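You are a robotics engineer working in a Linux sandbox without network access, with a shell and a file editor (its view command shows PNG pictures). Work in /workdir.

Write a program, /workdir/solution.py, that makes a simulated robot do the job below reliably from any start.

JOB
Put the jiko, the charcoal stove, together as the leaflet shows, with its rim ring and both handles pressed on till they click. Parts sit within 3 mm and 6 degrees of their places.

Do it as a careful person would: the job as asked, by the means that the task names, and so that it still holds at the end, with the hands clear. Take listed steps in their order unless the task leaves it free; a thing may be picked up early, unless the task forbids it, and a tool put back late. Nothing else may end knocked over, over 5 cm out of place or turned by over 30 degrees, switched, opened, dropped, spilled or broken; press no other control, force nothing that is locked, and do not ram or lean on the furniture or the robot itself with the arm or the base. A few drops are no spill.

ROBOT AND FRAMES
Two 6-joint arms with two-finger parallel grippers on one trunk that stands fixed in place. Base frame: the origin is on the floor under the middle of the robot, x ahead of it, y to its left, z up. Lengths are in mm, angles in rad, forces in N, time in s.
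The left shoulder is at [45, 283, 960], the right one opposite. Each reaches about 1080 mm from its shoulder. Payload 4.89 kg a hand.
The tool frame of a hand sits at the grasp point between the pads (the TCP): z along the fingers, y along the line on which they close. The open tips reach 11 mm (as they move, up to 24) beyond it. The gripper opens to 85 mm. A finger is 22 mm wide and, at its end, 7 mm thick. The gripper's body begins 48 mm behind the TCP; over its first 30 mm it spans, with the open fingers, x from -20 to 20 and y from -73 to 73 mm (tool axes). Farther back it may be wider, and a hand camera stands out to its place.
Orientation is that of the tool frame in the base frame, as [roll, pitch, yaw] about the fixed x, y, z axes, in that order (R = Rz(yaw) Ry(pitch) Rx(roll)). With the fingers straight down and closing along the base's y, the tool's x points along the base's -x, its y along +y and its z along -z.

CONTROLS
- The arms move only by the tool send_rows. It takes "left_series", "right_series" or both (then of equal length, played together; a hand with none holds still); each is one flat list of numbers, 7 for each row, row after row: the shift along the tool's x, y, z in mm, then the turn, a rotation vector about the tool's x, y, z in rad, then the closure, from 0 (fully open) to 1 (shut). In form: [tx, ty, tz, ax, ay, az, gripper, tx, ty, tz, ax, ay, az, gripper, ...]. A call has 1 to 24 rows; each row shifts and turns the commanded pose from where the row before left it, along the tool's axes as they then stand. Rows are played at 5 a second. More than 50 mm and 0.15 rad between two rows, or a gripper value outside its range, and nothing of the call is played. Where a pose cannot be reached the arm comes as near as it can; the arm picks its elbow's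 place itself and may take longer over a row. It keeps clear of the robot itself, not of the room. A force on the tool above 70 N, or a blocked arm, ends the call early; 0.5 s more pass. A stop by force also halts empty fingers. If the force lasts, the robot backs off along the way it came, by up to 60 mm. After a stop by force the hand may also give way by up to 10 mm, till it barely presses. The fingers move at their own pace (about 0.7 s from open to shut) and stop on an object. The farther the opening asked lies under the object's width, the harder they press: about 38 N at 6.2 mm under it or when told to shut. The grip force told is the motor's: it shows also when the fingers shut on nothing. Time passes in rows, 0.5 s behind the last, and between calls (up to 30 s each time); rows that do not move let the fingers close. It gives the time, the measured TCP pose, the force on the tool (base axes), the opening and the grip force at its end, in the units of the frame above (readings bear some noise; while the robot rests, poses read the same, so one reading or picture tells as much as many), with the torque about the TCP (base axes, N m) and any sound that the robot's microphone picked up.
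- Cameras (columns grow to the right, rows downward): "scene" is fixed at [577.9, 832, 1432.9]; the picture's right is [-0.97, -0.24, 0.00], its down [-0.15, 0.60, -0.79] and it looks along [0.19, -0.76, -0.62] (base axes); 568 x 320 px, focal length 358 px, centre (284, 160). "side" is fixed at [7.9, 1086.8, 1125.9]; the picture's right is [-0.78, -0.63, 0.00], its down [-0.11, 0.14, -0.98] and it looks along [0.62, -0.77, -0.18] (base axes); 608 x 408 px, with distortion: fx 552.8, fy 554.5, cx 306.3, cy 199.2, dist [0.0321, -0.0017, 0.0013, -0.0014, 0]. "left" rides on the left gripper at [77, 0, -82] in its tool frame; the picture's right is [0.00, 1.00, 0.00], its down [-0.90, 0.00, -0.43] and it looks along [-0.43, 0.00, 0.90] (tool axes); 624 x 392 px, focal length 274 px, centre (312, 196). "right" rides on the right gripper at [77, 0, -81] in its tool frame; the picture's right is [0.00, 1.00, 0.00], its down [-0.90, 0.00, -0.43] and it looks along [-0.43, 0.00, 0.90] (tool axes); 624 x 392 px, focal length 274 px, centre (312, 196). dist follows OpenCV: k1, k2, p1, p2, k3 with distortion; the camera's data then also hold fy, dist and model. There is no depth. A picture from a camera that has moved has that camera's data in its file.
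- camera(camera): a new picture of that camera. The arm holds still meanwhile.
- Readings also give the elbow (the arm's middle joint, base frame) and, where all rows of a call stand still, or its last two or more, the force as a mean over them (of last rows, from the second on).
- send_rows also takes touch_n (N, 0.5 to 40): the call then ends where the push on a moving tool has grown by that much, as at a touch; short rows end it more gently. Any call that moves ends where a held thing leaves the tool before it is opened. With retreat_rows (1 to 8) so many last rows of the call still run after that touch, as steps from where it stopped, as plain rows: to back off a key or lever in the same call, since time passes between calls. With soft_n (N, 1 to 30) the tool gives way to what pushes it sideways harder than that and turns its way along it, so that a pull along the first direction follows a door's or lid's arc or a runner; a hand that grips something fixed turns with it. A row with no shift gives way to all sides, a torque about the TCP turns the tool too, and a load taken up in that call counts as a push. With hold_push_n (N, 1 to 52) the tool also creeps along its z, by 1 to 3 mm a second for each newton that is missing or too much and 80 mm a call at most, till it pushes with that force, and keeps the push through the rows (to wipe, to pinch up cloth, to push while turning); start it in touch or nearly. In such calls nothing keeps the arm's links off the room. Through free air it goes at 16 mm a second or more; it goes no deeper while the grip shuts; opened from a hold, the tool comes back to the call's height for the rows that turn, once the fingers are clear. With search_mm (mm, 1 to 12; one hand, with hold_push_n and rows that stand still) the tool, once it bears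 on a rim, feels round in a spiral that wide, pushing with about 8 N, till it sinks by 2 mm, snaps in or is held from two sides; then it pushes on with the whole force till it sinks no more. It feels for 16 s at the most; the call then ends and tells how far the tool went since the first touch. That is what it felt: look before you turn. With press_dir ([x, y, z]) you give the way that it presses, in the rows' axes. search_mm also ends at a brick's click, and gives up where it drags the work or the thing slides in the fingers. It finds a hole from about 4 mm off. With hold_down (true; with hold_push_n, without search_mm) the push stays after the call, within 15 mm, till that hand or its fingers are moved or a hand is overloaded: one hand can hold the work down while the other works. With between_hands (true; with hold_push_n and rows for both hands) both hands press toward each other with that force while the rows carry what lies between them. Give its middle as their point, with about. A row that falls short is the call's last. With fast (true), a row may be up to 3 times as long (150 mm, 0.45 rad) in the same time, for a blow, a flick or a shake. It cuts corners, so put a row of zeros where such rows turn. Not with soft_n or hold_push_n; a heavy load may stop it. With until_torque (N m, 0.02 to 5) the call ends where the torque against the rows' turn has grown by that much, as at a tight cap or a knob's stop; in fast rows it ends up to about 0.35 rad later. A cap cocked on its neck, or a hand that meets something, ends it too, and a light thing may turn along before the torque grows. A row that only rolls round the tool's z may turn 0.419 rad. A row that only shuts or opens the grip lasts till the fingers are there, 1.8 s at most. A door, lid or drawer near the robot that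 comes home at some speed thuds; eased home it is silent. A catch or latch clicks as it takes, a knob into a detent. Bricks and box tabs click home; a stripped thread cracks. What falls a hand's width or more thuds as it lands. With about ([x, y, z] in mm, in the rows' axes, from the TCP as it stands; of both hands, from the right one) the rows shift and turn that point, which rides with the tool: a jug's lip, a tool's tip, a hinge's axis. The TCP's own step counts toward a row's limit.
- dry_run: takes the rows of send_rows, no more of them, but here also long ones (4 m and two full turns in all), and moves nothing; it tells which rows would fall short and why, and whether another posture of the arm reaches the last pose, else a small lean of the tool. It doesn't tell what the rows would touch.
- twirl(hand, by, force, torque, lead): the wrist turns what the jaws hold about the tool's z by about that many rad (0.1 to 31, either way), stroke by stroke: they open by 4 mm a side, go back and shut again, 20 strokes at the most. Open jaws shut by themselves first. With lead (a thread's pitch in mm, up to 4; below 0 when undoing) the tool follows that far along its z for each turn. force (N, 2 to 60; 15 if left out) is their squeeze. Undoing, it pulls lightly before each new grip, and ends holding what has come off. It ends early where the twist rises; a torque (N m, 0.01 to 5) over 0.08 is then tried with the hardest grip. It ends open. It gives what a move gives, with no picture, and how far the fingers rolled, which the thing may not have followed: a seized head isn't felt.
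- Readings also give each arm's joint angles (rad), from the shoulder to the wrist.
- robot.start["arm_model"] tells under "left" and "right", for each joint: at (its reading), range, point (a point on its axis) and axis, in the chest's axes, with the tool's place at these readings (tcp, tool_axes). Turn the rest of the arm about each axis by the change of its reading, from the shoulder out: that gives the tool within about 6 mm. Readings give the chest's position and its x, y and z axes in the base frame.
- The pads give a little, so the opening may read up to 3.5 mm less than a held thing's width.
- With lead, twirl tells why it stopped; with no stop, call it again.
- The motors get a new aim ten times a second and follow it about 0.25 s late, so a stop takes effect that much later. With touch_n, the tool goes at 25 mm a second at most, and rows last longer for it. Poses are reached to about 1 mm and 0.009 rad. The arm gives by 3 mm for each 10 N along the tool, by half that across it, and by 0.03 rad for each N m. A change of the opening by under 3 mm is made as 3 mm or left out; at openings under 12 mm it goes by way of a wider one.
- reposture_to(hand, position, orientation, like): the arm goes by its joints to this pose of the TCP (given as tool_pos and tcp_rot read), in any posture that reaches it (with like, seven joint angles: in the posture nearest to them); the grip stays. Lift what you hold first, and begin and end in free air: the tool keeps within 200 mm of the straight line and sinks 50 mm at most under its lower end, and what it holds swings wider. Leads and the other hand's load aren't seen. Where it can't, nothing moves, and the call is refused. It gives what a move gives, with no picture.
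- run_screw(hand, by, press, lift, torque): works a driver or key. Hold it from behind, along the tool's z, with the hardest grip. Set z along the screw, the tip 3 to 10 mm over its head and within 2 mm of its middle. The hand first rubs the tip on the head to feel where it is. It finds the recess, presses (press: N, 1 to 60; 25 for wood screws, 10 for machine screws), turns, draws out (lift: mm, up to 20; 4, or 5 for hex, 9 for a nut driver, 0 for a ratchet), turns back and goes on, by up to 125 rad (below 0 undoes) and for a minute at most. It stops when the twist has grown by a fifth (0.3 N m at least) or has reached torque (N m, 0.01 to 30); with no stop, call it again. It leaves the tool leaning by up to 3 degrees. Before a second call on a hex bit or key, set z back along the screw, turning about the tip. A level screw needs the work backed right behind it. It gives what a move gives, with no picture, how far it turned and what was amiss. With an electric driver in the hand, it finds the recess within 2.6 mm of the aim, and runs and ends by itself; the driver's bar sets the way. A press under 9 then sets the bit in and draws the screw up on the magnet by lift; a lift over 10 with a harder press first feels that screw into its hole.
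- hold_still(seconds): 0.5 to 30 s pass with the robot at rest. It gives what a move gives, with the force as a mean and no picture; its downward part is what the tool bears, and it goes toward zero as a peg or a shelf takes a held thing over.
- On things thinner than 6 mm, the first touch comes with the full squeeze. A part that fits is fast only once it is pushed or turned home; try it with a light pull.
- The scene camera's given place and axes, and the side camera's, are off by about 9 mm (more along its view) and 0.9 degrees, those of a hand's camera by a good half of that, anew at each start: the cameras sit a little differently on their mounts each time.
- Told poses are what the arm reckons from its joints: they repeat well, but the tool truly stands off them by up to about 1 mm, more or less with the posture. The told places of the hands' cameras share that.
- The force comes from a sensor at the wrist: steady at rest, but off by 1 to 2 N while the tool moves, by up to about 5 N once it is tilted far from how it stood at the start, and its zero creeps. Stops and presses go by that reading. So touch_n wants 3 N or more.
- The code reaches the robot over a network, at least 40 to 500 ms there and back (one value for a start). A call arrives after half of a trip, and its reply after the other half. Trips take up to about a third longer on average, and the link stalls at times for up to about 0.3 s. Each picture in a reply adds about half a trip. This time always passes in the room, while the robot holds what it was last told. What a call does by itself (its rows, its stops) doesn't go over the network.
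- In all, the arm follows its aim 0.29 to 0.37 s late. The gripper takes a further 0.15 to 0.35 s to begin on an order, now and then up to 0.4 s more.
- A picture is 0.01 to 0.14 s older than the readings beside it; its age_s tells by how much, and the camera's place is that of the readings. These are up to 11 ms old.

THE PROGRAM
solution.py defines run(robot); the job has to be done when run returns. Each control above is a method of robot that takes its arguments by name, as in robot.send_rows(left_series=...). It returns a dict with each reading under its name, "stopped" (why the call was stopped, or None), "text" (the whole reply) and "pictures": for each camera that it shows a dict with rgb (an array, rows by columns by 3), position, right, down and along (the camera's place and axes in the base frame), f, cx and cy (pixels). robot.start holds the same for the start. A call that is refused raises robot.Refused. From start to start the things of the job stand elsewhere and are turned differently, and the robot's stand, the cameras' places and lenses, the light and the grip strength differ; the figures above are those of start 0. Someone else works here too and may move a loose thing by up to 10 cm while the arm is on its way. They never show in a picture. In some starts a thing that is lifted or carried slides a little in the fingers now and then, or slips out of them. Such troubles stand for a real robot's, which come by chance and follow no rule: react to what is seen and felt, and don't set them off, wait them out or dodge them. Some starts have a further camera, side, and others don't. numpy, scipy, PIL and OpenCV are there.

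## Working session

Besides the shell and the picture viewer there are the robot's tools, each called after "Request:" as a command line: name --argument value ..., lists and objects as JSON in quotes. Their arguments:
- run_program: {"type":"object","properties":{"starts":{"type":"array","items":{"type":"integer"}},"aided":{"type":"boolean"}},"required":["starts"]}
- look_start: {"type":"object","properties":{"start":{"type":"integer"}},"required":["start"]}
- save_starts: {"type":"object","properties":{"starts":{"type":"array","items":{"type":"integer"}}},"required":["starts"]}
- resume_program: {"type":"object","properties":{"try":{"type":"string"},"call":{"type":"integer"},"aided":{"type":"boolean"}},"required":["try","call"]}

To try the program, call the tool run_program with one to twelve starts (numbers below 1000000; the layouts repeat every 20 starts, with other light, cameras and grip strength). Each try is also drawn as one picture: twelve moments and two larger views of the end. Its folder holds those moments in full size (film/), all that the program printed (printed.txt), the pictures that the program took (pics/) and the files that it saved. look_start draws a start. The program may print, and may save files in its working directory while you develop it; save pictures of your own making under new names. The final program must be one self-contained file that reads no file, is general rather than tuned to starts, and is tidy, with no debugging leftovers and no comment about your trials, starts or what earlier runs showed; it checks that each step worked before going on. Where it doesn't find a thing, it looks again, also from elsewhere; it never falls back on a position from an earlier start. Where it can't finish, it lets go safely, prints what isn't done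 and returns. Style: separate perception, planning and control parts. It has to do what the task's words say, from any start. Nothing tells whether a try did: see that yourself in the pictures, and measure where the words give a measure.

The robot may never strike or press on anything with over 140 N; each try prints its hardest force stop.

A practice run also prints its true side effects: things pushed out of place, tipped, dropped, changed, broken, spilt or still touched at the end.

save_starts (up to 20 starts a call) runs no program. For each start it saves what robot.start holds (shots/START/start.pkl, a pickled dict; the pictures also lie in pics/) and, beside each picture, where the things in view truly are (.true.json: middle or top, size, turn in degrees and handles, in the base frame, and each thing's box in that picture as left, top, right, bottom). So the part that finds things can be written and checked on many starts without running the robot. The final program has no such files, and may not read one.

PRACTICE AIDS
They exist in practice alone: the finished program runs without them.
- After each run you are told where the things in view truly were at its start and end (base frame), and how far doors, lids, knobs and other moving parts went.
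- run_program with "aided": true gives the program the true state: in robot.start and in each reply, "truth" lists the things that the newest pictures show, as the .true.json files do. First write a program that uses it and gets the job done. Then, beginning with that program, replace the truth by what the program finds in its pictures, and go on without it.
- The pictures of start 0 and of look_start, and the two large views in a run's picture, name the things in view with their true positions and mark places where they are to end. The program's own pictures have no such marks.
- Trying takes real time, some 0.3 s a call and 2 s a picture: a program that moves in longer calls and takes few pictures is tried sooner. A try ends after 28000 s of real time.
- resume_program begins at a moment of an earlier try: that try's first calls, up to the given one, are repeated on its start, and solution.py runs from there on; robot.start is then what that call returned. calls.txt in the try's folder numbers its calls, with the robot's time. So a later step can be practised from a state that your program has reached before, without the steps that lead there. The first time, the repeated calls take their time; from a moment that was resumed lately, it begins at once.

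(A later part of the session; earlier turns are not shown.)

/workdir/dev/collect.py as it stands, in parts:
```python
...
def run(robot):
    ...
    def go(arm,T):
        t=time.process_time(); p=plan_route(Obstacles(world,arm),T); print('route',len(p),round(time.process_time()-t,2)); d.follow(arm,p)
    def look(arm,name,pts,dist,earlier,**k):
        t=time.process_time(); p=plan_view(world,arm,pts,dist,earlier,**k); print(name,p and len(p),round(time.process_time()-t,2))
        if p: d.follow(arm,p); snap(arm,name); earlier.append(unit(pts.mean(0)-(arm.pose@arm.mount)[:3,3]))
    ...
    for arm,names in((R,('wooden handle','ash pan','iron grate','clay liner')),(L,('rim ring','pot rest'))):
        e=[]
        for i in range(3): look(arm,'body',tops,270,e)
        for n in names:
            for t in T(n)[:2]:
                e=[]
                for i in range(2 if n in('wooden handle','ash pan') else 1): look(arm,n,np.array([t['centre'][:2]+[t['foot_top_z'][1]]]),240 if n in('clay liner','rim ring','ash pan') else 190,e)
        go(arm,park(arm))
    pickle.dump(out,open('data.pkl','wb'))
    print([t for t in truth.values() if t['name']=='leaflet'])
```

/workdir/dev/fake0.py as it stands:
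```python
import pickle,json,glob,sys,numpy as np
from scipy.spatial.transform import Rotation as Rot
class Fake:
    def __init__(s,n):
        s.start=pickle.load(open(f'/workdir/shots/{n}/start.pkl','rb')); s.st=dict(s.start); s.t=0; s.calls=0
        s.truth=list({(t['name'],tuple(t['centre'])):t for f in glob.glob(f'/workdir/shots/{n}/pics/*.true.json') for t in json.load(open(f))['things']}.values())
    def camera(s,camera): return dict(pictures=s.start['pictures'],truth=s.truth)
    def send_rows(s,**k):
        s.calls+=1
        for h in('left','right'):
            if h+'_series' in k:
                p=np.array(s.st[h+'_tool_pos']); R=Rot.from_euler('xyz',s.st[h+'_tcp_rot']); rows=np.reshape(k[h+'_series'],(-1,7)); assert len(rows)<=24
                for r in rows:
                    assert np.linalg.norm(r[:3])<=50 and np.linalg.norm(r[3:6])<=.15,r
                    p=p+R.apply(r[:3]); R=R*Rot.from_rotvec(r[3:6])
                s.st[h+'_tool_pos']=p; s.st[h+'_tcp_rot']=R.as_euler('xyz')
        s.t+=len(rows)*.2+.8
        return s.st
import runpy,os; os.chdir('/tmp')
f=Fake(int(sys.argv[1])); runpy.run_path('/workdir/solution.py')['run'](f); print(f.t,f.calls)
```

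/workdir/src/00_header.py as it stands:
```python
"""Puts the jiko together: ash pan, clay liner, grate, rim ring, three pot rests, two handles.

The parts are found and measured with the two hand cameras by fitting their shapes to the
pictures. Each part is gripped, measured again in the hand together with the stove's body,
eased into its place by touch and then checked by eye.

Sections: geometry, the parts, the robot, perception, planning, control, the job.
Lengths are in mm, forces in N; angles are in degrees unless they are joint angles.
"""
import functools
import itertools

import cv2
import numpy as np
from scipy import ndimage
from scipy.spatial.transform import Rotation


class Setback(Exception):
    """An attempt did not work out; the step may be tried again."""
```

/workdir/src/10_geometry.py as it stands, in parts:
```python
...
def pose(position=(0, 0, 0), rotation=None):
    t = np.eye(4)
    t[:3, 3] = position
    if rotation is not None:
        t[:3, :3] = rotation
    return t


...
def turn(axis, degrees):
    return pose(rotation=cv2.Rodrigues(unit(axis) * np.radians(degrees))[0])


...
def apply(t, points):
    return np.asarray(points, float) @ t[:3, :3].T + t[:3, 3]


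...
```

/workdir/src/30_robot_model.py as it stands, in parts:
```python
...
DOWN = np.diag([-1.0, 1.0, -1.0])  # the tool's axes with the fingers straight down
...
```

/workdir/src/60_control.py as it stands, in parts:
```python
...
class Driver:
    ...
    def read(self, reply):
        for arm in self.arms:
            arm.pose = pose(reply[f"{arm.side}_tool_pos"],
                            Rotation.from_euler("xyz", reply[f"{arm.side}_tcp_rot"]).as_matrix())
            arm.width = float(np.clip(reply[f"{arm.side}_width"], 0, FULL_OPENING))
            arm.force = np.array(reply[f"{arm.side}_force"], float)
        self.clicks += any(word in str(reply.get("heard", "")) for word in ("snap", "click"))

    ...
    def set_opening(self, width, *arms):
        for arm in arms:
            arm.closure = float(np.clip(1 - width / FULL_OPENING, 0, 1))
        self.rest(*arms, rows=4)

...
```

View /workdir/m.png

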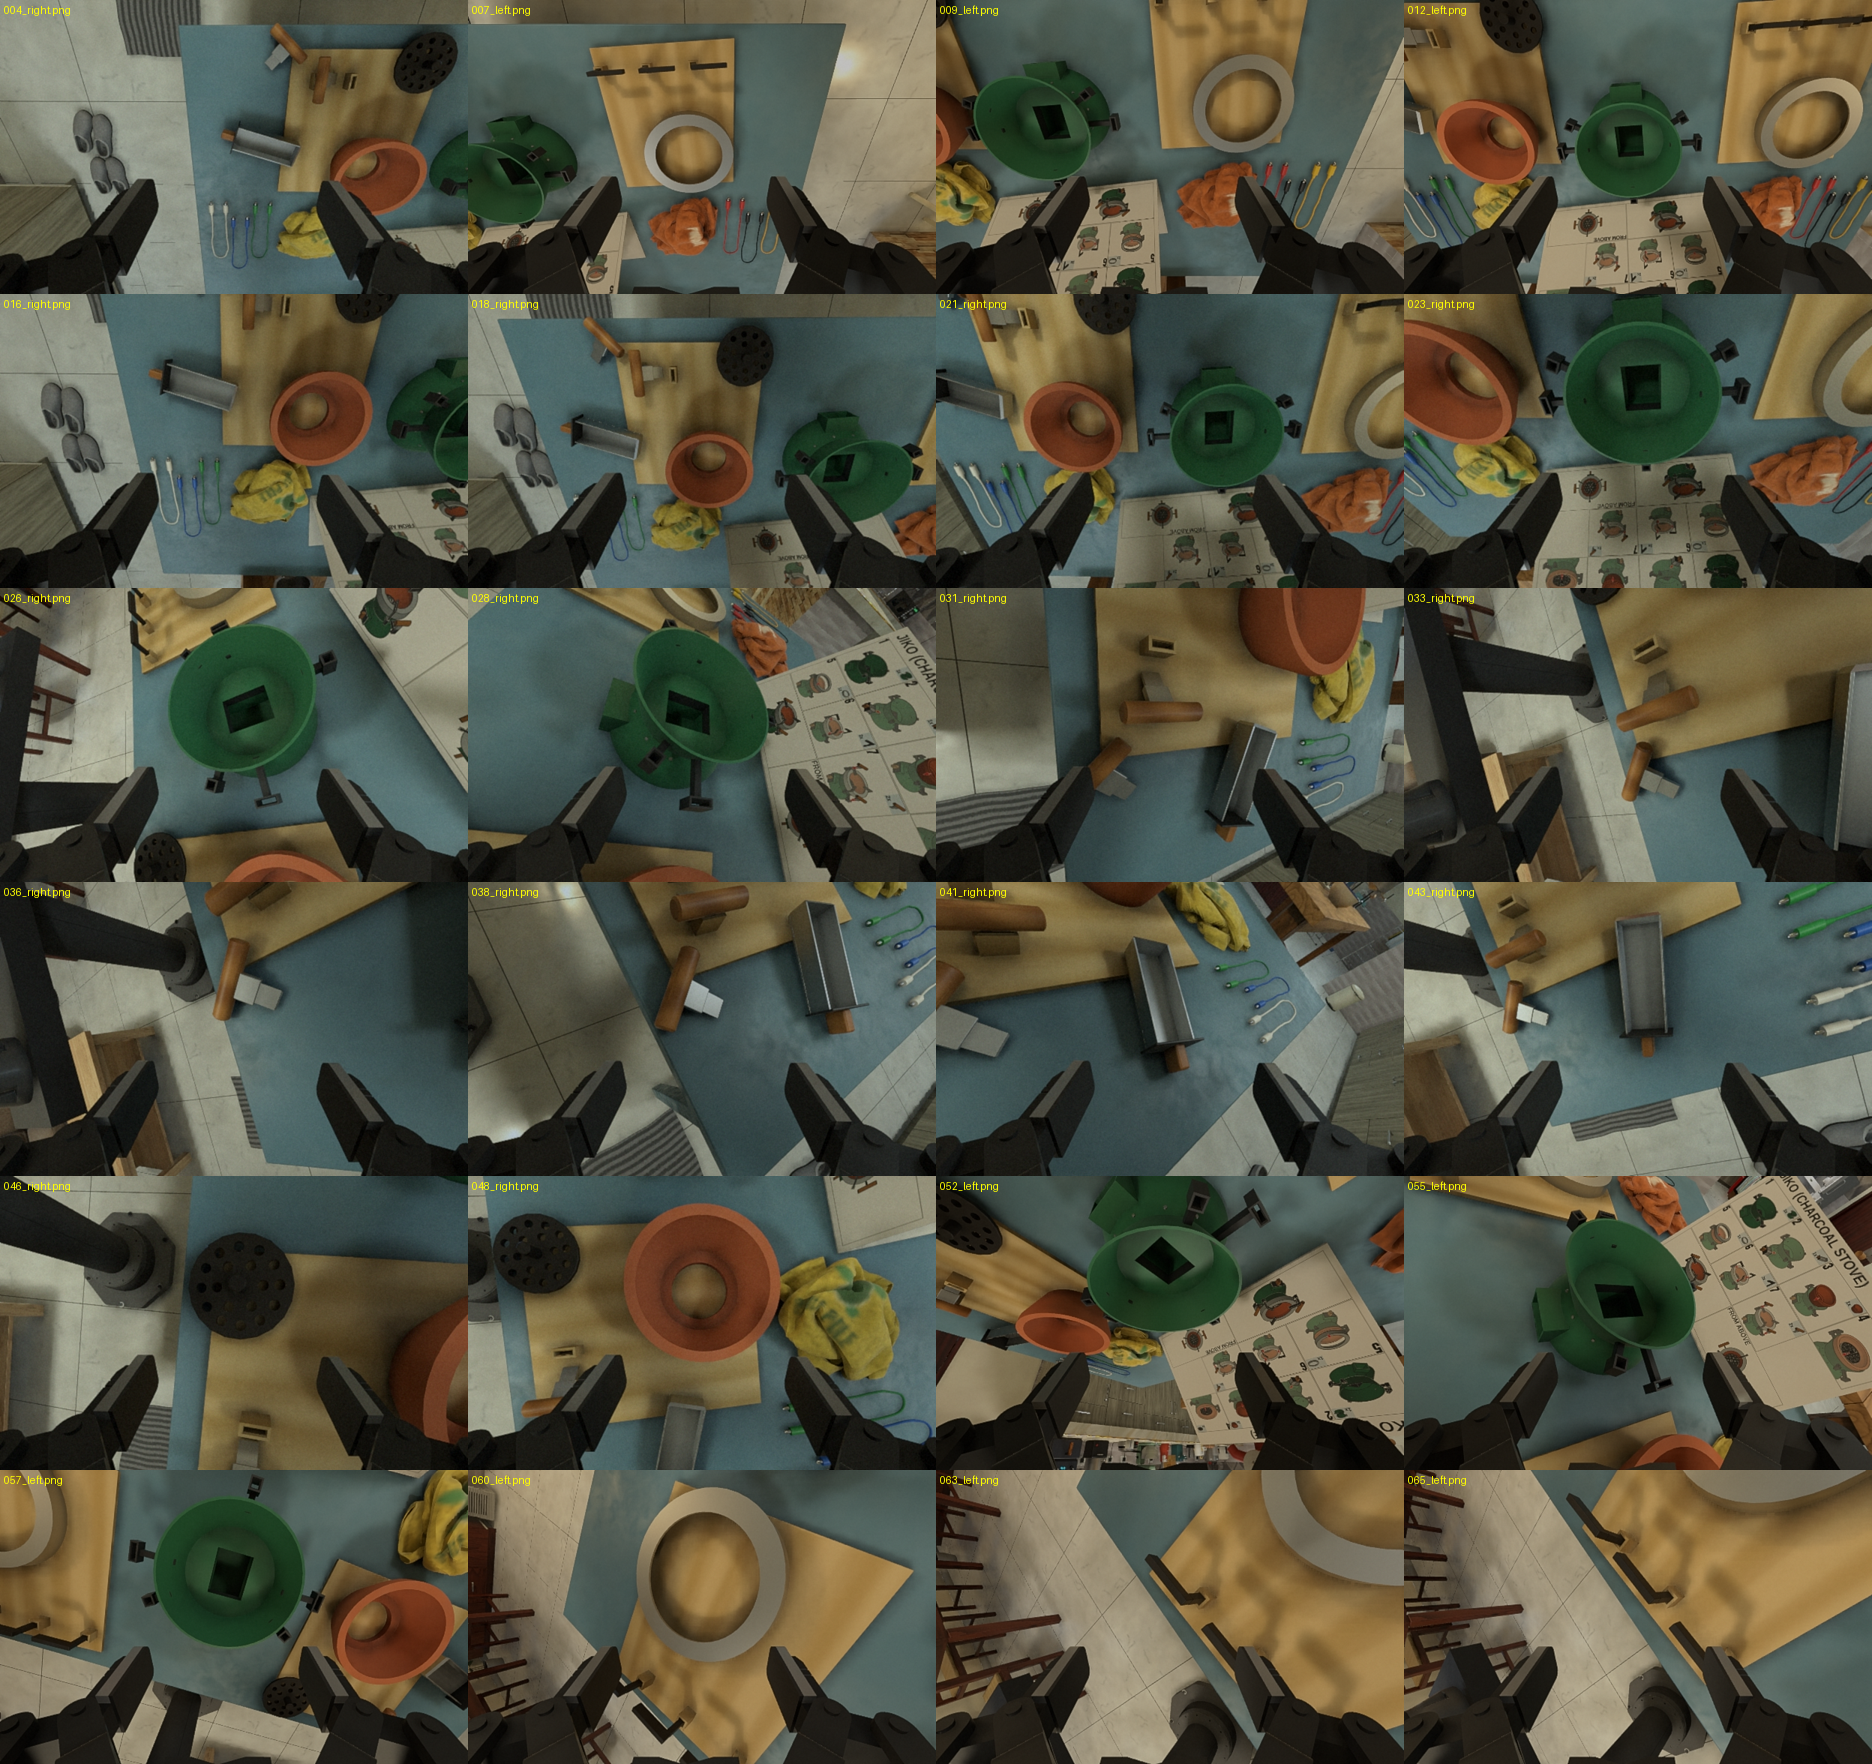

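```bash
cd /workdir && python3 - <<'E'
s=open('dev/collect.py').read()
s=s.replace("    pickle.dump(out","""    if B[0,3]>900:
        go(L,pose((700,100,1030),DOWN)@turn(Z,-60)); e=[]
        for w,side in((85,Y),(20,X),(0,Y)):
            d.set_opening(w,L); look(R,'hand',apply(L.pose,[(0,0,-50.)]),220,e,elevations=(15,30),side=L.pose[:3,:3]@(X if side is Y else Y))
    pickle.dump(out""").replace("print('route',len(p),round(time.process_time()-t,2)); ","").replace("print(name,p and len(p),round(time.process_time()-t,2))","").replace("    print([t for t in truth.values() if t['name']=='leaflet'])","    print([(t['centre'],t['yaw']) for t in truth.values() if t['name']=='leaflet'])")
open('dev/collect.py','w').write(s)
E
cat src/00_header.py src/10_geometry.py src/20_parts.py src/30_robot_model.py src/50_planning.py src/60_control.py dev/collect.py > solution.py; python3 dev/fake0.py 19
```

```text
[]
105.99999999999997 36
```

Request:
run_program --starts '[103,104,105,106,107,108,109,112,115,116,117,119]' --aided true

```text
start 103: the program ran to its end; ended at 105 s after 54 calls; force stops 0; side effects: none; picture: runs/011_start103/film.png
truly, at the start (base frame, mm): jiko body middle [875.0, -73.0, 799.0], turned -90.0 degrees; ash pan middle [845.0, -528.0, 767.0], turned 70.0 degrees; clay liner middle [850.0, -349.0, 786.0], turned 94.0 degrees; iron grate middle [680.0, -305.0, 764.0], turned -90.0 degrees; pot rest middle [644.0, 344.0, 781.0], turned -84.0 degrees; pot rest middle [653.0, 258.0, 781.0], turned -84.0 degrees; pot rest middle [663.0, 171.0, 781.0], turned -84.0 degrees; rim ring middle [821.0, 297.0, 763.0], turned 44.0 degrees; wooden handle middle [645.0, -441.0, 756.0], turned 148.0 degrees; wooden handle middle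 [672.0, -571.0, 747.0], turned 4.0 degrees; rim board middle [772.0, 275.0, 756.0], turned -84.0 degrees; liner board middle [780.0, -380.0, 756.0], turned -90.0 degrees
truly, at the end (base frame, mm): jiko body middle [875.0, -73.0, 799.0], turned -90.0 degrees; ash pan middle [845.0, -528.0, 767.0], turned 70.0 degrees; clay liner middle [850.0, -349.0, 786.0], turned 94.0 degrees; iron grate middle [680.0, -305.0, 764.0], turned -90.0 degrees; pot rest middle [644.0, 344.0, 781.0], turned -84.0 degrees; pot rest middle [653.0, 258.0, 781.0], turned -84.0 degrees; pot rest middle [663.0, 171.0, 781.0], turned -84.0 degrees; rim ring middle [821.0, 297.0, 763.0], turned 44.0 degrees; wooden handle middle [645.0, -441.0, 756.0], turned 148.0 degrees; wooden handle middle [672.0, -571.0, 747.0], turned 4.0 degrees; liner board middle [780.0, -380.0, 756.0], turned -90.0 degrees
[([1146.0, -63.0, 873.0], -84.0)]

start 104: the program ran to its end; ended at 106 s after 53 calls; force stops 0; side effects: none; picture: runs/011_start104/film.png
truly, at the start (base frame, mm): jiko body middle [862.0, -25.0, 799.0], turned -90.0 degrees; ash pan middle [828.0, -430.0, 768.0], turned -90.0 degrees; clay liner middle [830.0, -285.0, 786.0], turned -90.0 degrees; iron grate middle [651.0, -172.0, 762.0], turned -144.0 degrees; pot rest middle [667.0, 380.0, 781.0], turned -94.0 degrees; pot rest middle [661.0, 293.0, 781.0], turned -94.0 degrees; pot rest middle [655.0, 206.0, 781.0], turned -94.0 degrees; rim ring middle [828.0, 235.0, 763.0], turned -5.0 degrees; wooden handle middle [804.0, -522.0, 747.0], turned 150.0 degrees; wooden handle middle [657.0, -370.0, 780.0], turned -168.0 degrees; rim board middle [781.0, 288.0, 756.0], turned -94.0 degrees;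 liner board middle [780.0, -330.0, 756.0], turned -90.0 degrees
truly, at the end (base frame, mm): jiko body middle [862.0, -25.0, 799.0], turned -90.0 degrees; ash pan middle [828.0, -430.0, 768.0], turned -90.0 degrees; clay liner middle [830.0, -285.0, 786.0], turned -90.0 degrees; iron grate middle [651.0, -172.0, 762.0], turned -144.0 degrees; pot rest middle [667.0, 380.0, 781.0], turned -94.0 degrees; pot rest middle [661.0, 293.0, 781.0], turned -94.0 degrees; pot rest middle [655.0, 206.0, 781.0], turned -94.0 degrees; rim ring middle [828.0, 235.0, 763.0], turned -5.0 degrees; wooden handle middle [804.0, -522.0, 747.0], turned 150.0 degrees; wooden handle middle [657.0, -370.0, 780.0], turned -168.0 degrees; liner board middle [780.0, -330.0, 756.0], turned -90.0 degrees
[([1147.0, -2.0, 873.0], -89.0)]

start 105: the program ran to its end; ended at 94 s after 54 calls; force stops 0; side effects: none; picture: runs/011_start105/film.png
truly, at the start (base frame, mm): jiko body middle [871.0, 36.0, 799.0], turned -3.0 degrees; ash pan middle [878.0, -380.0, 768.0], turned -90.0 degrees; clay liner middle [880.0, -235.0, 786.0], turned -90.0 degrees; iron grate middle [706.0, -190.0, 764.0], turned 176.0 degrees; pot rest middle [710.0, 419.0, 781.0], turned -92.0 degrees; pot rest middle [706.0, 332.0, 781.0], turned -92.0 degrees; pot rest middle [703.0, 245.0, 781.0], turned -92.0 degrees; rim ring middle [872.0, 284.0, 763.0], turned 173.0 degrees; wooden handle middle [792.0, -450.0, 750.0], turned -140.0 degrees; wooden handle middle [745.0, -346.0, 756.0], turned 14.0 degrees; liner board middle [830.0, -280.0, 756.0], turned -90.0 degrees; rim board middle [827.0, 330.0, 756.0], turned -92.0 degrees
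truly, at the end (base frame, mm): jiko body middle [871.0, 36.0, 799.0], turned -3.0 degrees; ash pan middle [878.0, -380.0, 768.0], turned -90.0 degrees; clay liner middle [880.0, -235.0, 786.0], turned -90.0 degrees; iron grate middle [706.0, -190.0, 764.0], turned 176.0 degrees; pot rest middle [710.0, 419.0, 781.0], turned -92.0 degrees; pot rest middle [706.0, 332.0, 781.0], turned -92.0 degrees; pot rest middle [703.0, 245.0, 781.0], turned -92.0 degrees; rim ring middle [872.0, 284.0, 763.0], turned 173.0 degrees; wooden handle middle [792.0, -450.0, 750.0], turned -140.0 degrees; wooden handle middle [745.0, -346.0, 756.0], turned 14.0 degrees
[([1127.0, 17.0, 873.0], -89.0)]

start 106: the program ran to its end; ended at 89 s after 53 calls; force stops 0; side effects: none; picture: runs/011_start106/film.png
truly, at the start (base frame, mm): jiko body middle [848.0, 36.0, 799.0], turned 8.0 degrees; ash pan middle [891.0, -375.0, 768.0], turned -89.0 degrees; clay liner middle [892.0, -230.0, 786.0], turned -89.0 degrees; iron grate middle [713.0, -183.0, 764.0], turned -69.0 degrees; pot rest middle [698.0, 432.0, 781.0], turned -92.0 degrees; pot rest middle [695.0, 345.0, 781.0], turned -92.0 degrees; pot rest middle [693.0, 258.0, 781.0], turned -92.0 degrees; rim ring middle [859.0, 319.0, 763.0], turned -53.0 degrees; wooden handle middle [714.0, -433.0, 752.0], turned -67.0 degrees; wooden handle middle [867.0, -463.0, 747.0], turned 109.0 degrees; liner board middle [842.0, -275.0, 756.0], turned -89.0 degrees; rim board middle [815.0, 345.0, 756.0], turned -92.0 degrees
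truly, at the end (base frame, mm): jiko body middle [848.0, 36.0, 799.0], turned 8.0 degrees; ash pan middle [891.0, -375.0, 768.0], turned -89.0 degrees; clay liner middle [892.0, -230.0, 786.0], turned -89.0 degrees; iron grate middle [713.0, -183.0, 764.0], turned -69.0 degrees; pot rest middle [698.0, 432.0, 781.0], turned -92.0 degrees; pot rest middle [695.0, 345.0, 781.0], turned -92.0 degrees; pot rest middle [693.0, 258.0, 781.0], turned -92.0 degrees; rim ring middle [859.0, 319.0, 763.0], turned -53.0 degrees; wooden handle middle [714.0, -433.0, 752.0], turned -67.0 degrees; wooden handle middle [867.0, -463.0, 747.0], turned 109.0 degrees; rim board middle [815.0, 345.0, 756.0], turned -92.0 degrees
[([1143.0, 53.0, 873.0], -89.0)]

start 107: the program ran to its end; ended at 124 s after 64 calls; force stops 0; side effects: none; picture: runs/011_start107/film.png
truly, at the start (base frame, mm): jiko body middle [930.0, -110.0, 799.0], turned -93.0 degrees; ash pan middle [887.0, -601.0, 765.0], turned -18.0 degrees; clay liner middle [891.0, -386.0, 786.0], turned -91.0 degrees; iron grate middle [719.0, -276.0, 763.0], turned -155.0 degrees; pot rest middle [720.0, 274.0, 781.0], turned -91.0 degrees; pot rest middle [718.0, 187.0, 781.0], turned -91.0 degrees; pot rest middle [715.0, 100.0, 781.0], turned -91.0 degrees; rim ring middle [905.0, 198.0, 763.0], turned -79.0 degrees; wooden handle middle [688.0, -580.0, 752.0], turned -74.0 degrees; wooden handle middle [758.0, -480.0, 756.0], turned 168.0 degrees; rim board middle [838.0, 187.0, 756.0], turned -91.0 degrees; liner board middle [840.0, -430.0, 756.0], turned -91.0 degrees
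truly, at the end (base frame, mm): jiko body middle [930.0, -110.0, 799.0], turned -93.0 degrees; ash pan middle [887.0, -601.0, 765.0], turned -18.0 degrees; clay liner middle [891.0, -386.0, 786.0], turned -91.0 degrees; iron grate middle [719.0, -276.0, 763.0], turned -155.0 degrees; pot rest middle [720.0, 274.0, 781.0], turned -91.0 degrees; pot rest middle [718.0, 187.0, 781.0], turned -91.0 degrees; pot rest middle [715.0, 100.0, 781.0], turned -91.0 degrees; rim ring middle [905.0, 198.0, 763.0], turned -79.0 degrees; wooden handle middle [688.0, -580.0, 752.0], turned -74.0 degrees; wooden handle middle [758.0, -480.0, 756.0], turned 168.0 degrees; rim board middle [838.0, 187.0, 756.0], turned -91.0 degrees
[([1171.0, -128.0, 873.0], -90.0)]

start 108: the program ran to its end; ended at 104 s after 55 calls; force stops 0; side effects: none; picture: runs/011_start108/film.png
truly, at the start (base frame, mm): jiko body middle [877.0, -9.0, 799.0], turned 2.0 degrees; ash pan middle [867.0, -442.0, 768.0], turned -97.0 degrees; clay liner middle [886.0, -298.0, 786.0], turned -97.0 degrees; iron grate middle [741.0, -251.0, 764.0], turned -97.0 degrees; pot rest middle [697.0, 370.0, 781.0], turned -83.0 degrees; pot rest middle [708.0, 284.0, 781.0], turned -83.0 degrees; pot rest middle [719.0, 198.0, 781.0], turned -83.0 degrees; rim ring middle [868.0, 386.0, 763.0], turned 62.0 degrees; wooden handle middle [724.0, -354.0, 782.0], turned -97.0 degrees; wooden handle middle [728.0, -468.0, 753.0], turned 90.0 degrees; rim board middle [827.0, 303.0, 756.0], turned -83.0 degrees; liner board middle [831.0, -337.0, 756.0], turned -97.0 degrees
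truly, at the end (base frame, mm): jiko body middle [877.0, -9.0, 799.0], turned 2.0 degrees; ash pan middle [867.0, -442.0, 768.0], turned -97.0 degrees; clay liner middle [886.0, -298.0, 786.0], turned -97.0 degrees; iron grate middle [741.0, -251.0, 764.0], turned -97.0 degrees; pot rest middle [697.0, 370.0, 781.0], turned -83.0 degrees; pot rest middle [708.0, 284.0, 781.0], turned -83.0 degrees; pot rest middle [719.0, 198.0, 781.0], turned -83.0 degrees; rim ring middle [868.0, 386.0, 763.0], turned 62.0 degrees; wooden handle middle [724.0, -354.0, 782.0], turned -97.0 degrees; wooden handle middle [728.0, -468.0, 753.0], turned 90.0 degrees
[([1169.0, -5.0, 873.0], -86.0)]

start 109: the program ran to its end; ended at 91 s after 53 calls; force stops 0; side effects: none; picture: runs/011_start109/film.png
truly, at the start (base frame, mm): jiko body middle [820.0, 124.0, 799.0], turned -2.0 degrees; ash pan middle [828.0, -330.0, 768.0], turned -90.0 degrees; clay liner middle [830.0, -185.0, 786.0], turned -90.0 degrees; iron grate middle [642.0, -76.0, 762.0], turned -1.0 degrees; pot rest middle [658.0, 485.0, 781.0], turned -92.0 degrees; pot rest middle [655.0, 398.0, 781.0], turned -92.0 degrees; pot rest middle [651.0, 311.0, 781.0], turned -92.0 degrees; rim ring middle [840.0, 402.0, 763.0], turned 12.0 degrees; wooden handle middle [702.0, -430.0, 747.0], turned 163.0 degrees; wooden handle middle [647.0, -349.0, 756.0], turned -174.0 degrees; rim board middle [775.0, 397.0, 756.0], turned -92.0 degrees; liner board middle [780.0, -230.0, 756.0], turned -90.0 degrees
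truly, at the end (base frame, mm): jiko body middle [820.0, 124.0, 799.0], turned -2.0 degrees; ash pan middle [828.0, -330.0, 768.0], turned -90.0 degrees; clay liner middle [830.0, -185.0, 786.0], turned -90.0 degrees; iron grate middle [642.0, -76.0, 762.0], turned -1.0 degrees; pot rest middle [658.0, 485.0, 781.0], turned -92.0 degrees; pot rest middle [655.0, 398.0, 781.0], turned -92.0 degrees; pot rest middle [651.0, 311.0, 781.0], turned -92.0 degrees; rim ring middle [840.0, 402.0, 763.0], turned 12.0 degrees; wooden handle middle [702.0, -430.0, 747.0], turned 163.0 degrees; wooden handle middle [647.0, -349.0, 756.0], turned -174.0 degrees; rim board middle [775.0, 397.0, 756.0], turned -92.0 degrees
[([1148.0, 79.0, 873.0], -96.0)]

start 112: the program ran to its end; ended at 85 s after 54 calls; force stops 0; side effects: none; picture: runs/011_start112/film.png
truly, at the start (base frame, mm): jiko body middle [866.0, -88.0, 799.0], turned -91.0 degrees; ash pan middle [814.0, -578.0, 764.0], turned -31.0 degrees; clay liner middle [818.0, -345.0, 786.0], turned -92.0 degrees; iron grate middle [632.0, -298.0, 764.0], turned 79.0 degrees; pot rest middle [678.0, 298.0, 781.0], turned -91.0 degrees; pot rest middle [676.0, 211.0, 781.0], turned -91.0 degrees; pot rest middle [674.0, 124.0, 781.0], turned -91.0 degrees; rim ring middle [806.0, 173.0, 763.0], turned 175.0 degrees; wooden handle middle [657.0, -519.0, 754.0], turned 88.0 degrees; wooden handle middle [726.0, -480.0, 756.0], turned 74.0 degrees; rim board middle [796.0, 212.0, 756.0], turned -91.0 degrees; liner board middle [766.0, -388.0, 756.0], turned -92.0 degrees
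truly, at the end (base frame, mm): jiko body middle [866.0, -88.0, 799.0], turned -91.0 degrees; ash pan middle [814.0, -578.0, 764.0], turned -31.0 degrees; clay liner middle [818.0, -345.0, 786.0], turned -92.0 degrees; iron grate middle [632.0, -298.0, 764.0], turned 79.0 degrees; pot rest middle [678.0, 298.0, 781.0], turned -91.0 degrees; pot rest middle [676.0, 211.0, 781.0], turned -91.0 degrees; pot rest middle [674.0, 124.0, 781.0], turned -91.0 degrees; rim ring middle [806.0, 173.0, 763.0], turned 175.0 degrees; wooden handle middle [657.0, -519.0, 754.0], turned 88.0 degrees; wooden handle middle [726.0, -480.0, 756.0], turned 74.0 degrees; liner board middle [766.0, -388.0, 756.0], turned -92.0 degrees
[([1121.0, -80.0, 873.0], -88.0)]

start 115: the program ran to its end; ended at 89 s after 54 calls; force stops 0; side effects: none; picture: runs/011_start115/film.png
truly, at the start (base frame, mm): jiko body middle [800.0, -14.0, 799.0], turned -18.0 degrees; ash pan middle [712.0, -508.0, 765.0], turned -170.0 degrees; clay liner middle [858.0, -285.0, 786.0], turned 170.0 degrees; iron grate middle [638.0, -254.0, 764.0], turned -139.0 degrees; pot rest middle [673.0, 386.0, 781.0], turned -94.0 degrees; pot rest middle [668.0, 299.0, 781.0], turned -94.0 degrees; pot rest middle [662.0, 213.0, 781.0], turned -94.0 degrees; rim ring middle [834.0, 360.0, 763.0], turned 161.0 degrees; wooden handle middle [675.0, -360.0, 782.0], turned -90.0 degrees; wooden handle middle [794.0, -519.0, 747.0], turned -20.0 degrees; liner board middle [780.0, -330.0, 756.0], turned -90.0 degrees
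truly, at the end (base frame, mm): jiko body middle [843.0, 23.0, 799.0], turned -19.0 degrees; ash pan middle [712.0, -508.0, 765.0], turned -170.0 degrees; clay liner middle [858.0, -285.0, 786.0], turned 170.0 degrees; iron grate middle [638.0, -254.0, 764.0], turned -139.0 degrees; pot rest middle [673.0, 386.0, 781.0], turned -94.0 degrees; pot rest middle [668.0, 299.0, 781.0], turned -94.0 degrees; pot rest middle [662.0, 213.0, 781.0], turned -94.0 degrees; rim ring middle [834.0, 360.0, 763.0], turned 161.0 degrees; wooden handle middle [675.0, -360.0, 782.0], turned -90.0 degrees; wooden handle middle [794.0, -519.0, 747.0], turned -20.0 degrees; liner board middle [780.0, -330.0, 756.0], turned -90.0 degrees
[([1117.0, -12.0, 873.0], -96.0)]

start 116: the program ran to its end; ended at 146 s after 67 calls; force stops 0; side effects: none; picture: runs/011_start116/film.png
truly, at the start (base frame, mm): jiko body middle [925.0, 30.0, 799.0], turned -90.0 degrees; ash pan middle [860.0, -367.0, 768.0], turned -87.0 degrees; clay liner middle [873.0, -219.0, 786.0], turned -87.0 degrees; iron grate middle [679.0, -167.0, 764.0], turned -155.0 degrees; pot rest middle [698.0, 417.0, 781.0], turned -85.0 degrees; pot rest middle [705.0, 330.0, 781.0], turned -85.0 degrees; pot rest middle [713.0, 243.0, 781.0], turned -85.0 degrees; rim ring middle [866.0, 321.0, 763.0], turned -148.0 degrees; wooden handle middle [896.0, -473.0, 747.0], turned 32.0 degrees; wooden handle middle [714.0, -402.0, 756.0], turned 27.0 degrees
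truly, at the end (base frame, mm): jiko body middle [925.0, 30.0, 799.0], turned -90.0 degrees; ash pan middle [860.0, -367.0, 768.0], turned -87.0 degrees; clay liner middle [873.0, -219.0, 786.0], turned -87.0 degrees; iron grate middle [679.0, -167.0, 764.0], turned -155.0 degrees; pot rest middle [698.0, 417.0, 781.0], turned -85.0 degrees; pot rest middle [705.0, 330.0, 781.0], turned -85.0 degrees; pot rest middle [713.0, 243.0, 781.0], turned -85.0 degrees; rim ring middle [866.0, 321.0, 763.0], turned -148.0 degrees; wooden handle middle [896.0, -473.0, 747.0], turned 32.0 degrees; wooden handle middle [714.0, -402.0, 756.0], turned 27.0 degrees; rim board middle [825.0, 344.0, 756.0], turned -85.0 degrees
[([1201.0, 44.0, 873.0], -87.0)]

start 117: the program ran to its end; ended at 105 s after 54 calls; force stops 0; side effects: none; picture: runs/011_start117/film.png
truly, at the start (base frame, mm): jiko body middle [879.0, -103.0, 799.0], turned -90.0 degrees; ash pan middle [830.0, -545.0, 768.0], turned -91.0 degrees; clay liner middle [860.0, -392.0, 786.0], turned 82.0 degrees; iron grate middle [667.0, -272.0, 761.0], turned -158.0 degrees; pot rest middle [648.0, 281.0, 781.0], turned -90.0 degrees; pot rest middle [648.0, 194.0, 781.0], turned -90.0 degrees; pot rest middle [647.0, 107.0, 781.0], turned -90.0 degrees; rim ring middle [807.0, 230.0, 763.0], turned 33.0 degrees; wooden handle middle [630.0, -489.0, 755.0], turned -7.0 degrees; wooden handle middle [664.0, -591.0, 752.0], turned 81.0 degrees; rim board middle [768.0, 197.0, 756.0], turned -90.0 degrees; liner board middle [784.0, -444.0, 756.0], turned -91.0 degrees
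truly, at the end (base frame, mm): jiko body middle [879.0, -103.0, 799.0], turned -90.0 degrees; ash pan middle [830.0, -545.0, 768.0], turned -91.0 degrees; clay liner middle [860.0, -392.0, 786.0], turned 82.0 degrees; iron grate middle [667.0, -272.0, 761.0], turned -158.0 degrees; pot rest middle [648.0, 281.0, 781.0], turned -90.0 degrees; pot rest middle [648.0, 194.0, 781.0], turned -90.0 degrees; pot rest middle [647.0, 107.0, 781.0], turned -90.0 degrees; rim ring middle [807.0, 230.0, 763.0], turned 33.0 degrees; wooden handle middle [630.0, -489.0, 755.0], turned -7.0 degrees; wooden handle middle [664.0, -591.0, 752.0], turned 81.0 degrees; liner board middle [784.0, -444.0, 756.0], turned -91.0 degrees
[([1140.0, -122.0, 873.0], -80.0)]

start 119: the program ran to its end; ended at 122 s after 66 calls; force stops 0; side effects: none; picture: runs/011_start119/film.png
truly, at the start (base frame, mm): jiko body middle [942.0, -77.0, 799.0], turned -88.0 degrees; ash pan middle [877.0, -478.0, 768.0], turned -91.0 degrees; clay liner middle [880.0, -335.0, 786.0], turned -90.0 degrees; iron grate middle [683.0, -210.0, 761.0], turned -133.0 degrees; pot rest middle [705.0, 326.0, 781.0], turned -84.0 degrees; pot rest middle [714.0, 239.0, 781.0], turned -84.0 degrees; pot rest middle [723.0, 153.0, 781.0], turned -84.0 degrees; rim ring middle [862.0, 282.0, 763.0], turned -163.0 degrees; wooden handle middle [712.0, -574.0, 747.0], turned -141.0 degrees; wooden handle middle [825.0, -530.0, 768.0], turned -88.0 degrees; rim board middle [833.0, 255.0, 756.0], turned -84.0 degrees
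truly, at the end (base frame, mm): jiko body middle [942.0, -77.0, 799.0], turned -88.0 degrees; ash pan middle [877.0, -478.0, 768.0], turned -91.0 degrees; clay liner middle [880.0, -335.0, 786.0], turned -90.0 degrees; iron grate middle [683.0, -210.0, 761.0], turned -133.0 degrees; pot rest middle [705.0, 326.0, 781.0], turned -84.0 degrees; pot rest middle [714.0, 239.0, 781.0], turned -84.0 degrees; pot rest middle [723.0, 153.0, 781.0], turned -84.0 degrees; rim ring middle [862.0, 282.0, 763.0], turned -163.0 degrees; wooden handle middle [712.0, -574.0, 747.0], turned -141.0 degrees; wooden handle middle [825.0, -530.0, 768.0], turned -88.0 degrees; rim board middle [833.0, 255.0, 756.0], turned -84.0 degrees
[([1182.0, -50.0, 873.0], -90.0)]
```

```bash
cd /workdir; ls -la --time-style=full-iso runs/011_start*/data.pkl
```

```text
-rw-r--r-- 1 agent agent  9104629 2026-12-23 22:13:20.731850855 +0000 runs/011_start103/data.pkl
-rw-r--r-- 1 agent agent  9164196 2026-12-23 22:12:35.031849185 +0000 runs/011_start104/data.pkl
-rw-r--r-- 1 agent agent  9466223 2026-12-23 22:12:28.907848961 +0000 runs/011_start105/data.pkl
-rw-r--r-- 1 agent agent  8432054 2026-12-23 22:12:13.163848385 +0000 runs/011_start106/data.pkl
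-rw-r--r-- 1 agent agent 10024668 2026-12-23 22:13:34.431851356 +0000 runs/011_start107/data.pkl
-rw-r--r-- 1 agent agent  8712692 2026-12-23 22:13:20.403850843 +0000 runs/011_start108/data.pkl
-rw-r--r-- 1 agent agent  8516639 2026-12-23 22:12:13.407848394 +0000 runs/011_start109/data.pkl
-rw-r--r-- 1 agent agent  8298859 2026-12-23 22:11:14.427846239 +0000 runs/011_start112/data.pkl
-rw-r--r-- 1 agent agent  8037830 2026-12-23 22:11:22.811846545 +0000 runs/011_start115/data.pkl
-rw-r--r-- 1 agent agent  9706033 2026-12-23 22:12:13.195848386 +0000 runs/011_start116/data.pkl
-rw-r--r-- 1 agent agent  8973791 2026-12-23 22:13:24.895851007 +0000 runs/011_start117/data.pkl
-rw-r--r-- 1 agent agent  9421187 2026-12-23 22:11:59.711847894 +0000 runs/011_start119/data.pkl
```

```bash
cd /workdir && cat > dev/data.py <<'E'
import pickle,glob,cv2,numpy as np
def runs(): return sorted(glob.glob('/workdir/runs/01[01]_start*'),key=lambda f:int(f.split('start')[1]))
def load(run):
    out=pickle.load(open(run+'/data.pkl','rb'))
    for o in out: o['pic']['rgb']=cv2.imdecode(o['pic'].pop('png'),1)
    return out
E
python3 - <<'E'
exec(open('dev/data.py').read())
from PIL import Image,ImageDraw
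M=Image.new('RGB',(4*480,8*200))
for i,r in enumerate(runs()):
    d=load(r)
    for j,(k,c) in enumerate(((5,(60,0,540,200+60)),(1,(60,0,540,260)))):
        im=Image.fromarray(d[k]['pic']['rgb']).crop((70,20,550,260)).resize((480,200)); ImageDraw.Draw(im).text((3,3),r[-8:],fill='yellow')
        M.paste(im,((i%2*2+j)*480,i//2*200))
    if '115' in r: print([(o['name'],[t['centre'] for t in o['truth'] if t['name']=='jiko body'],np.round(o['arms'][o['side']=='right'][0][:3,3])) for o in d])
M.save('m.png')
E
```

```text
[('survey', [[800.0, -14.0, 799.0]], array([ 690., -520., 1090.])), ('survey', [[800.0, -14.0, 799.0]], array([ 690.,  420., 1090.])), ('survey', [[800.0, -14.0, 799.0]], array([ 799.,  249., 1089.])), ('survey', [[800.0, -14.0, 799.0]], array([ 760.,   40., 1091.])), ('survey', [[800.0, -14.0, 799.0]], array([ 800., -390., 1091.])), ('survey', [[800.0, -14.0, 799.0]], array([ 689., -250., 1090.])), ('survey', [[800.0, -14.0, 799.0]], array([ 780.,  -60., 1090.])), ('body', [[800.0, -14.0, 799.0]], array([ 756.,  -22., 1016.])), ('body', [[800.0, -14.0, 799.0]], array([ 825., -178.,  920.])), ('body', [[843.0, 23.0, 799.0]], array([744.,  75., 982.])), ('wooden handle', [[843.0, 23.0, 799.0]], array([ 647., -311.,  900.])), ('wooden handle', [[843.0, 23.0, 799.0]], array([ 629., -385.,  902.])), ('wooden handle', [[843.0, 23.0, 799.0]], array([ 730., -518.,  842.])), ('wooden handle', [[843.0, 23.0, 799.0]], array([ 826., -507.,  858.])), ('ash pan', [[843.0, 23.0, 799.0]], array([ 779., -483.,  921.])), ('ash pan', [[843.0, 23.0, 799.0]], array([ 722., -596.,  911.])), ('iron grate', [[843.0, 23.0, 799.0]], array([ 666., -302.,  865.])), ('clay liner', [[843.0, 23.0, 799.0]], array([ 850., -371.,  945.])), ('body', [[843.0, 23.0, 799.0]], array([779.,  87.,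 984.])), ('body', [[843.0, 23.0, 799.0]], array([715., -89., 984.])), ('body', [[843.0, 23.0, 799.0]], array([ 804.,   16., 1016.])), ('rim ring', [[843.0, 23.0, 799.0]], array([805., 315., 917.])), ('pot rest', [[843.0, 23.0, 799.0]], array([639., 366., 910.])), ('pot rest', [[843.0, 23.0, 799.0]], array([634., 279., 910.]))]
```

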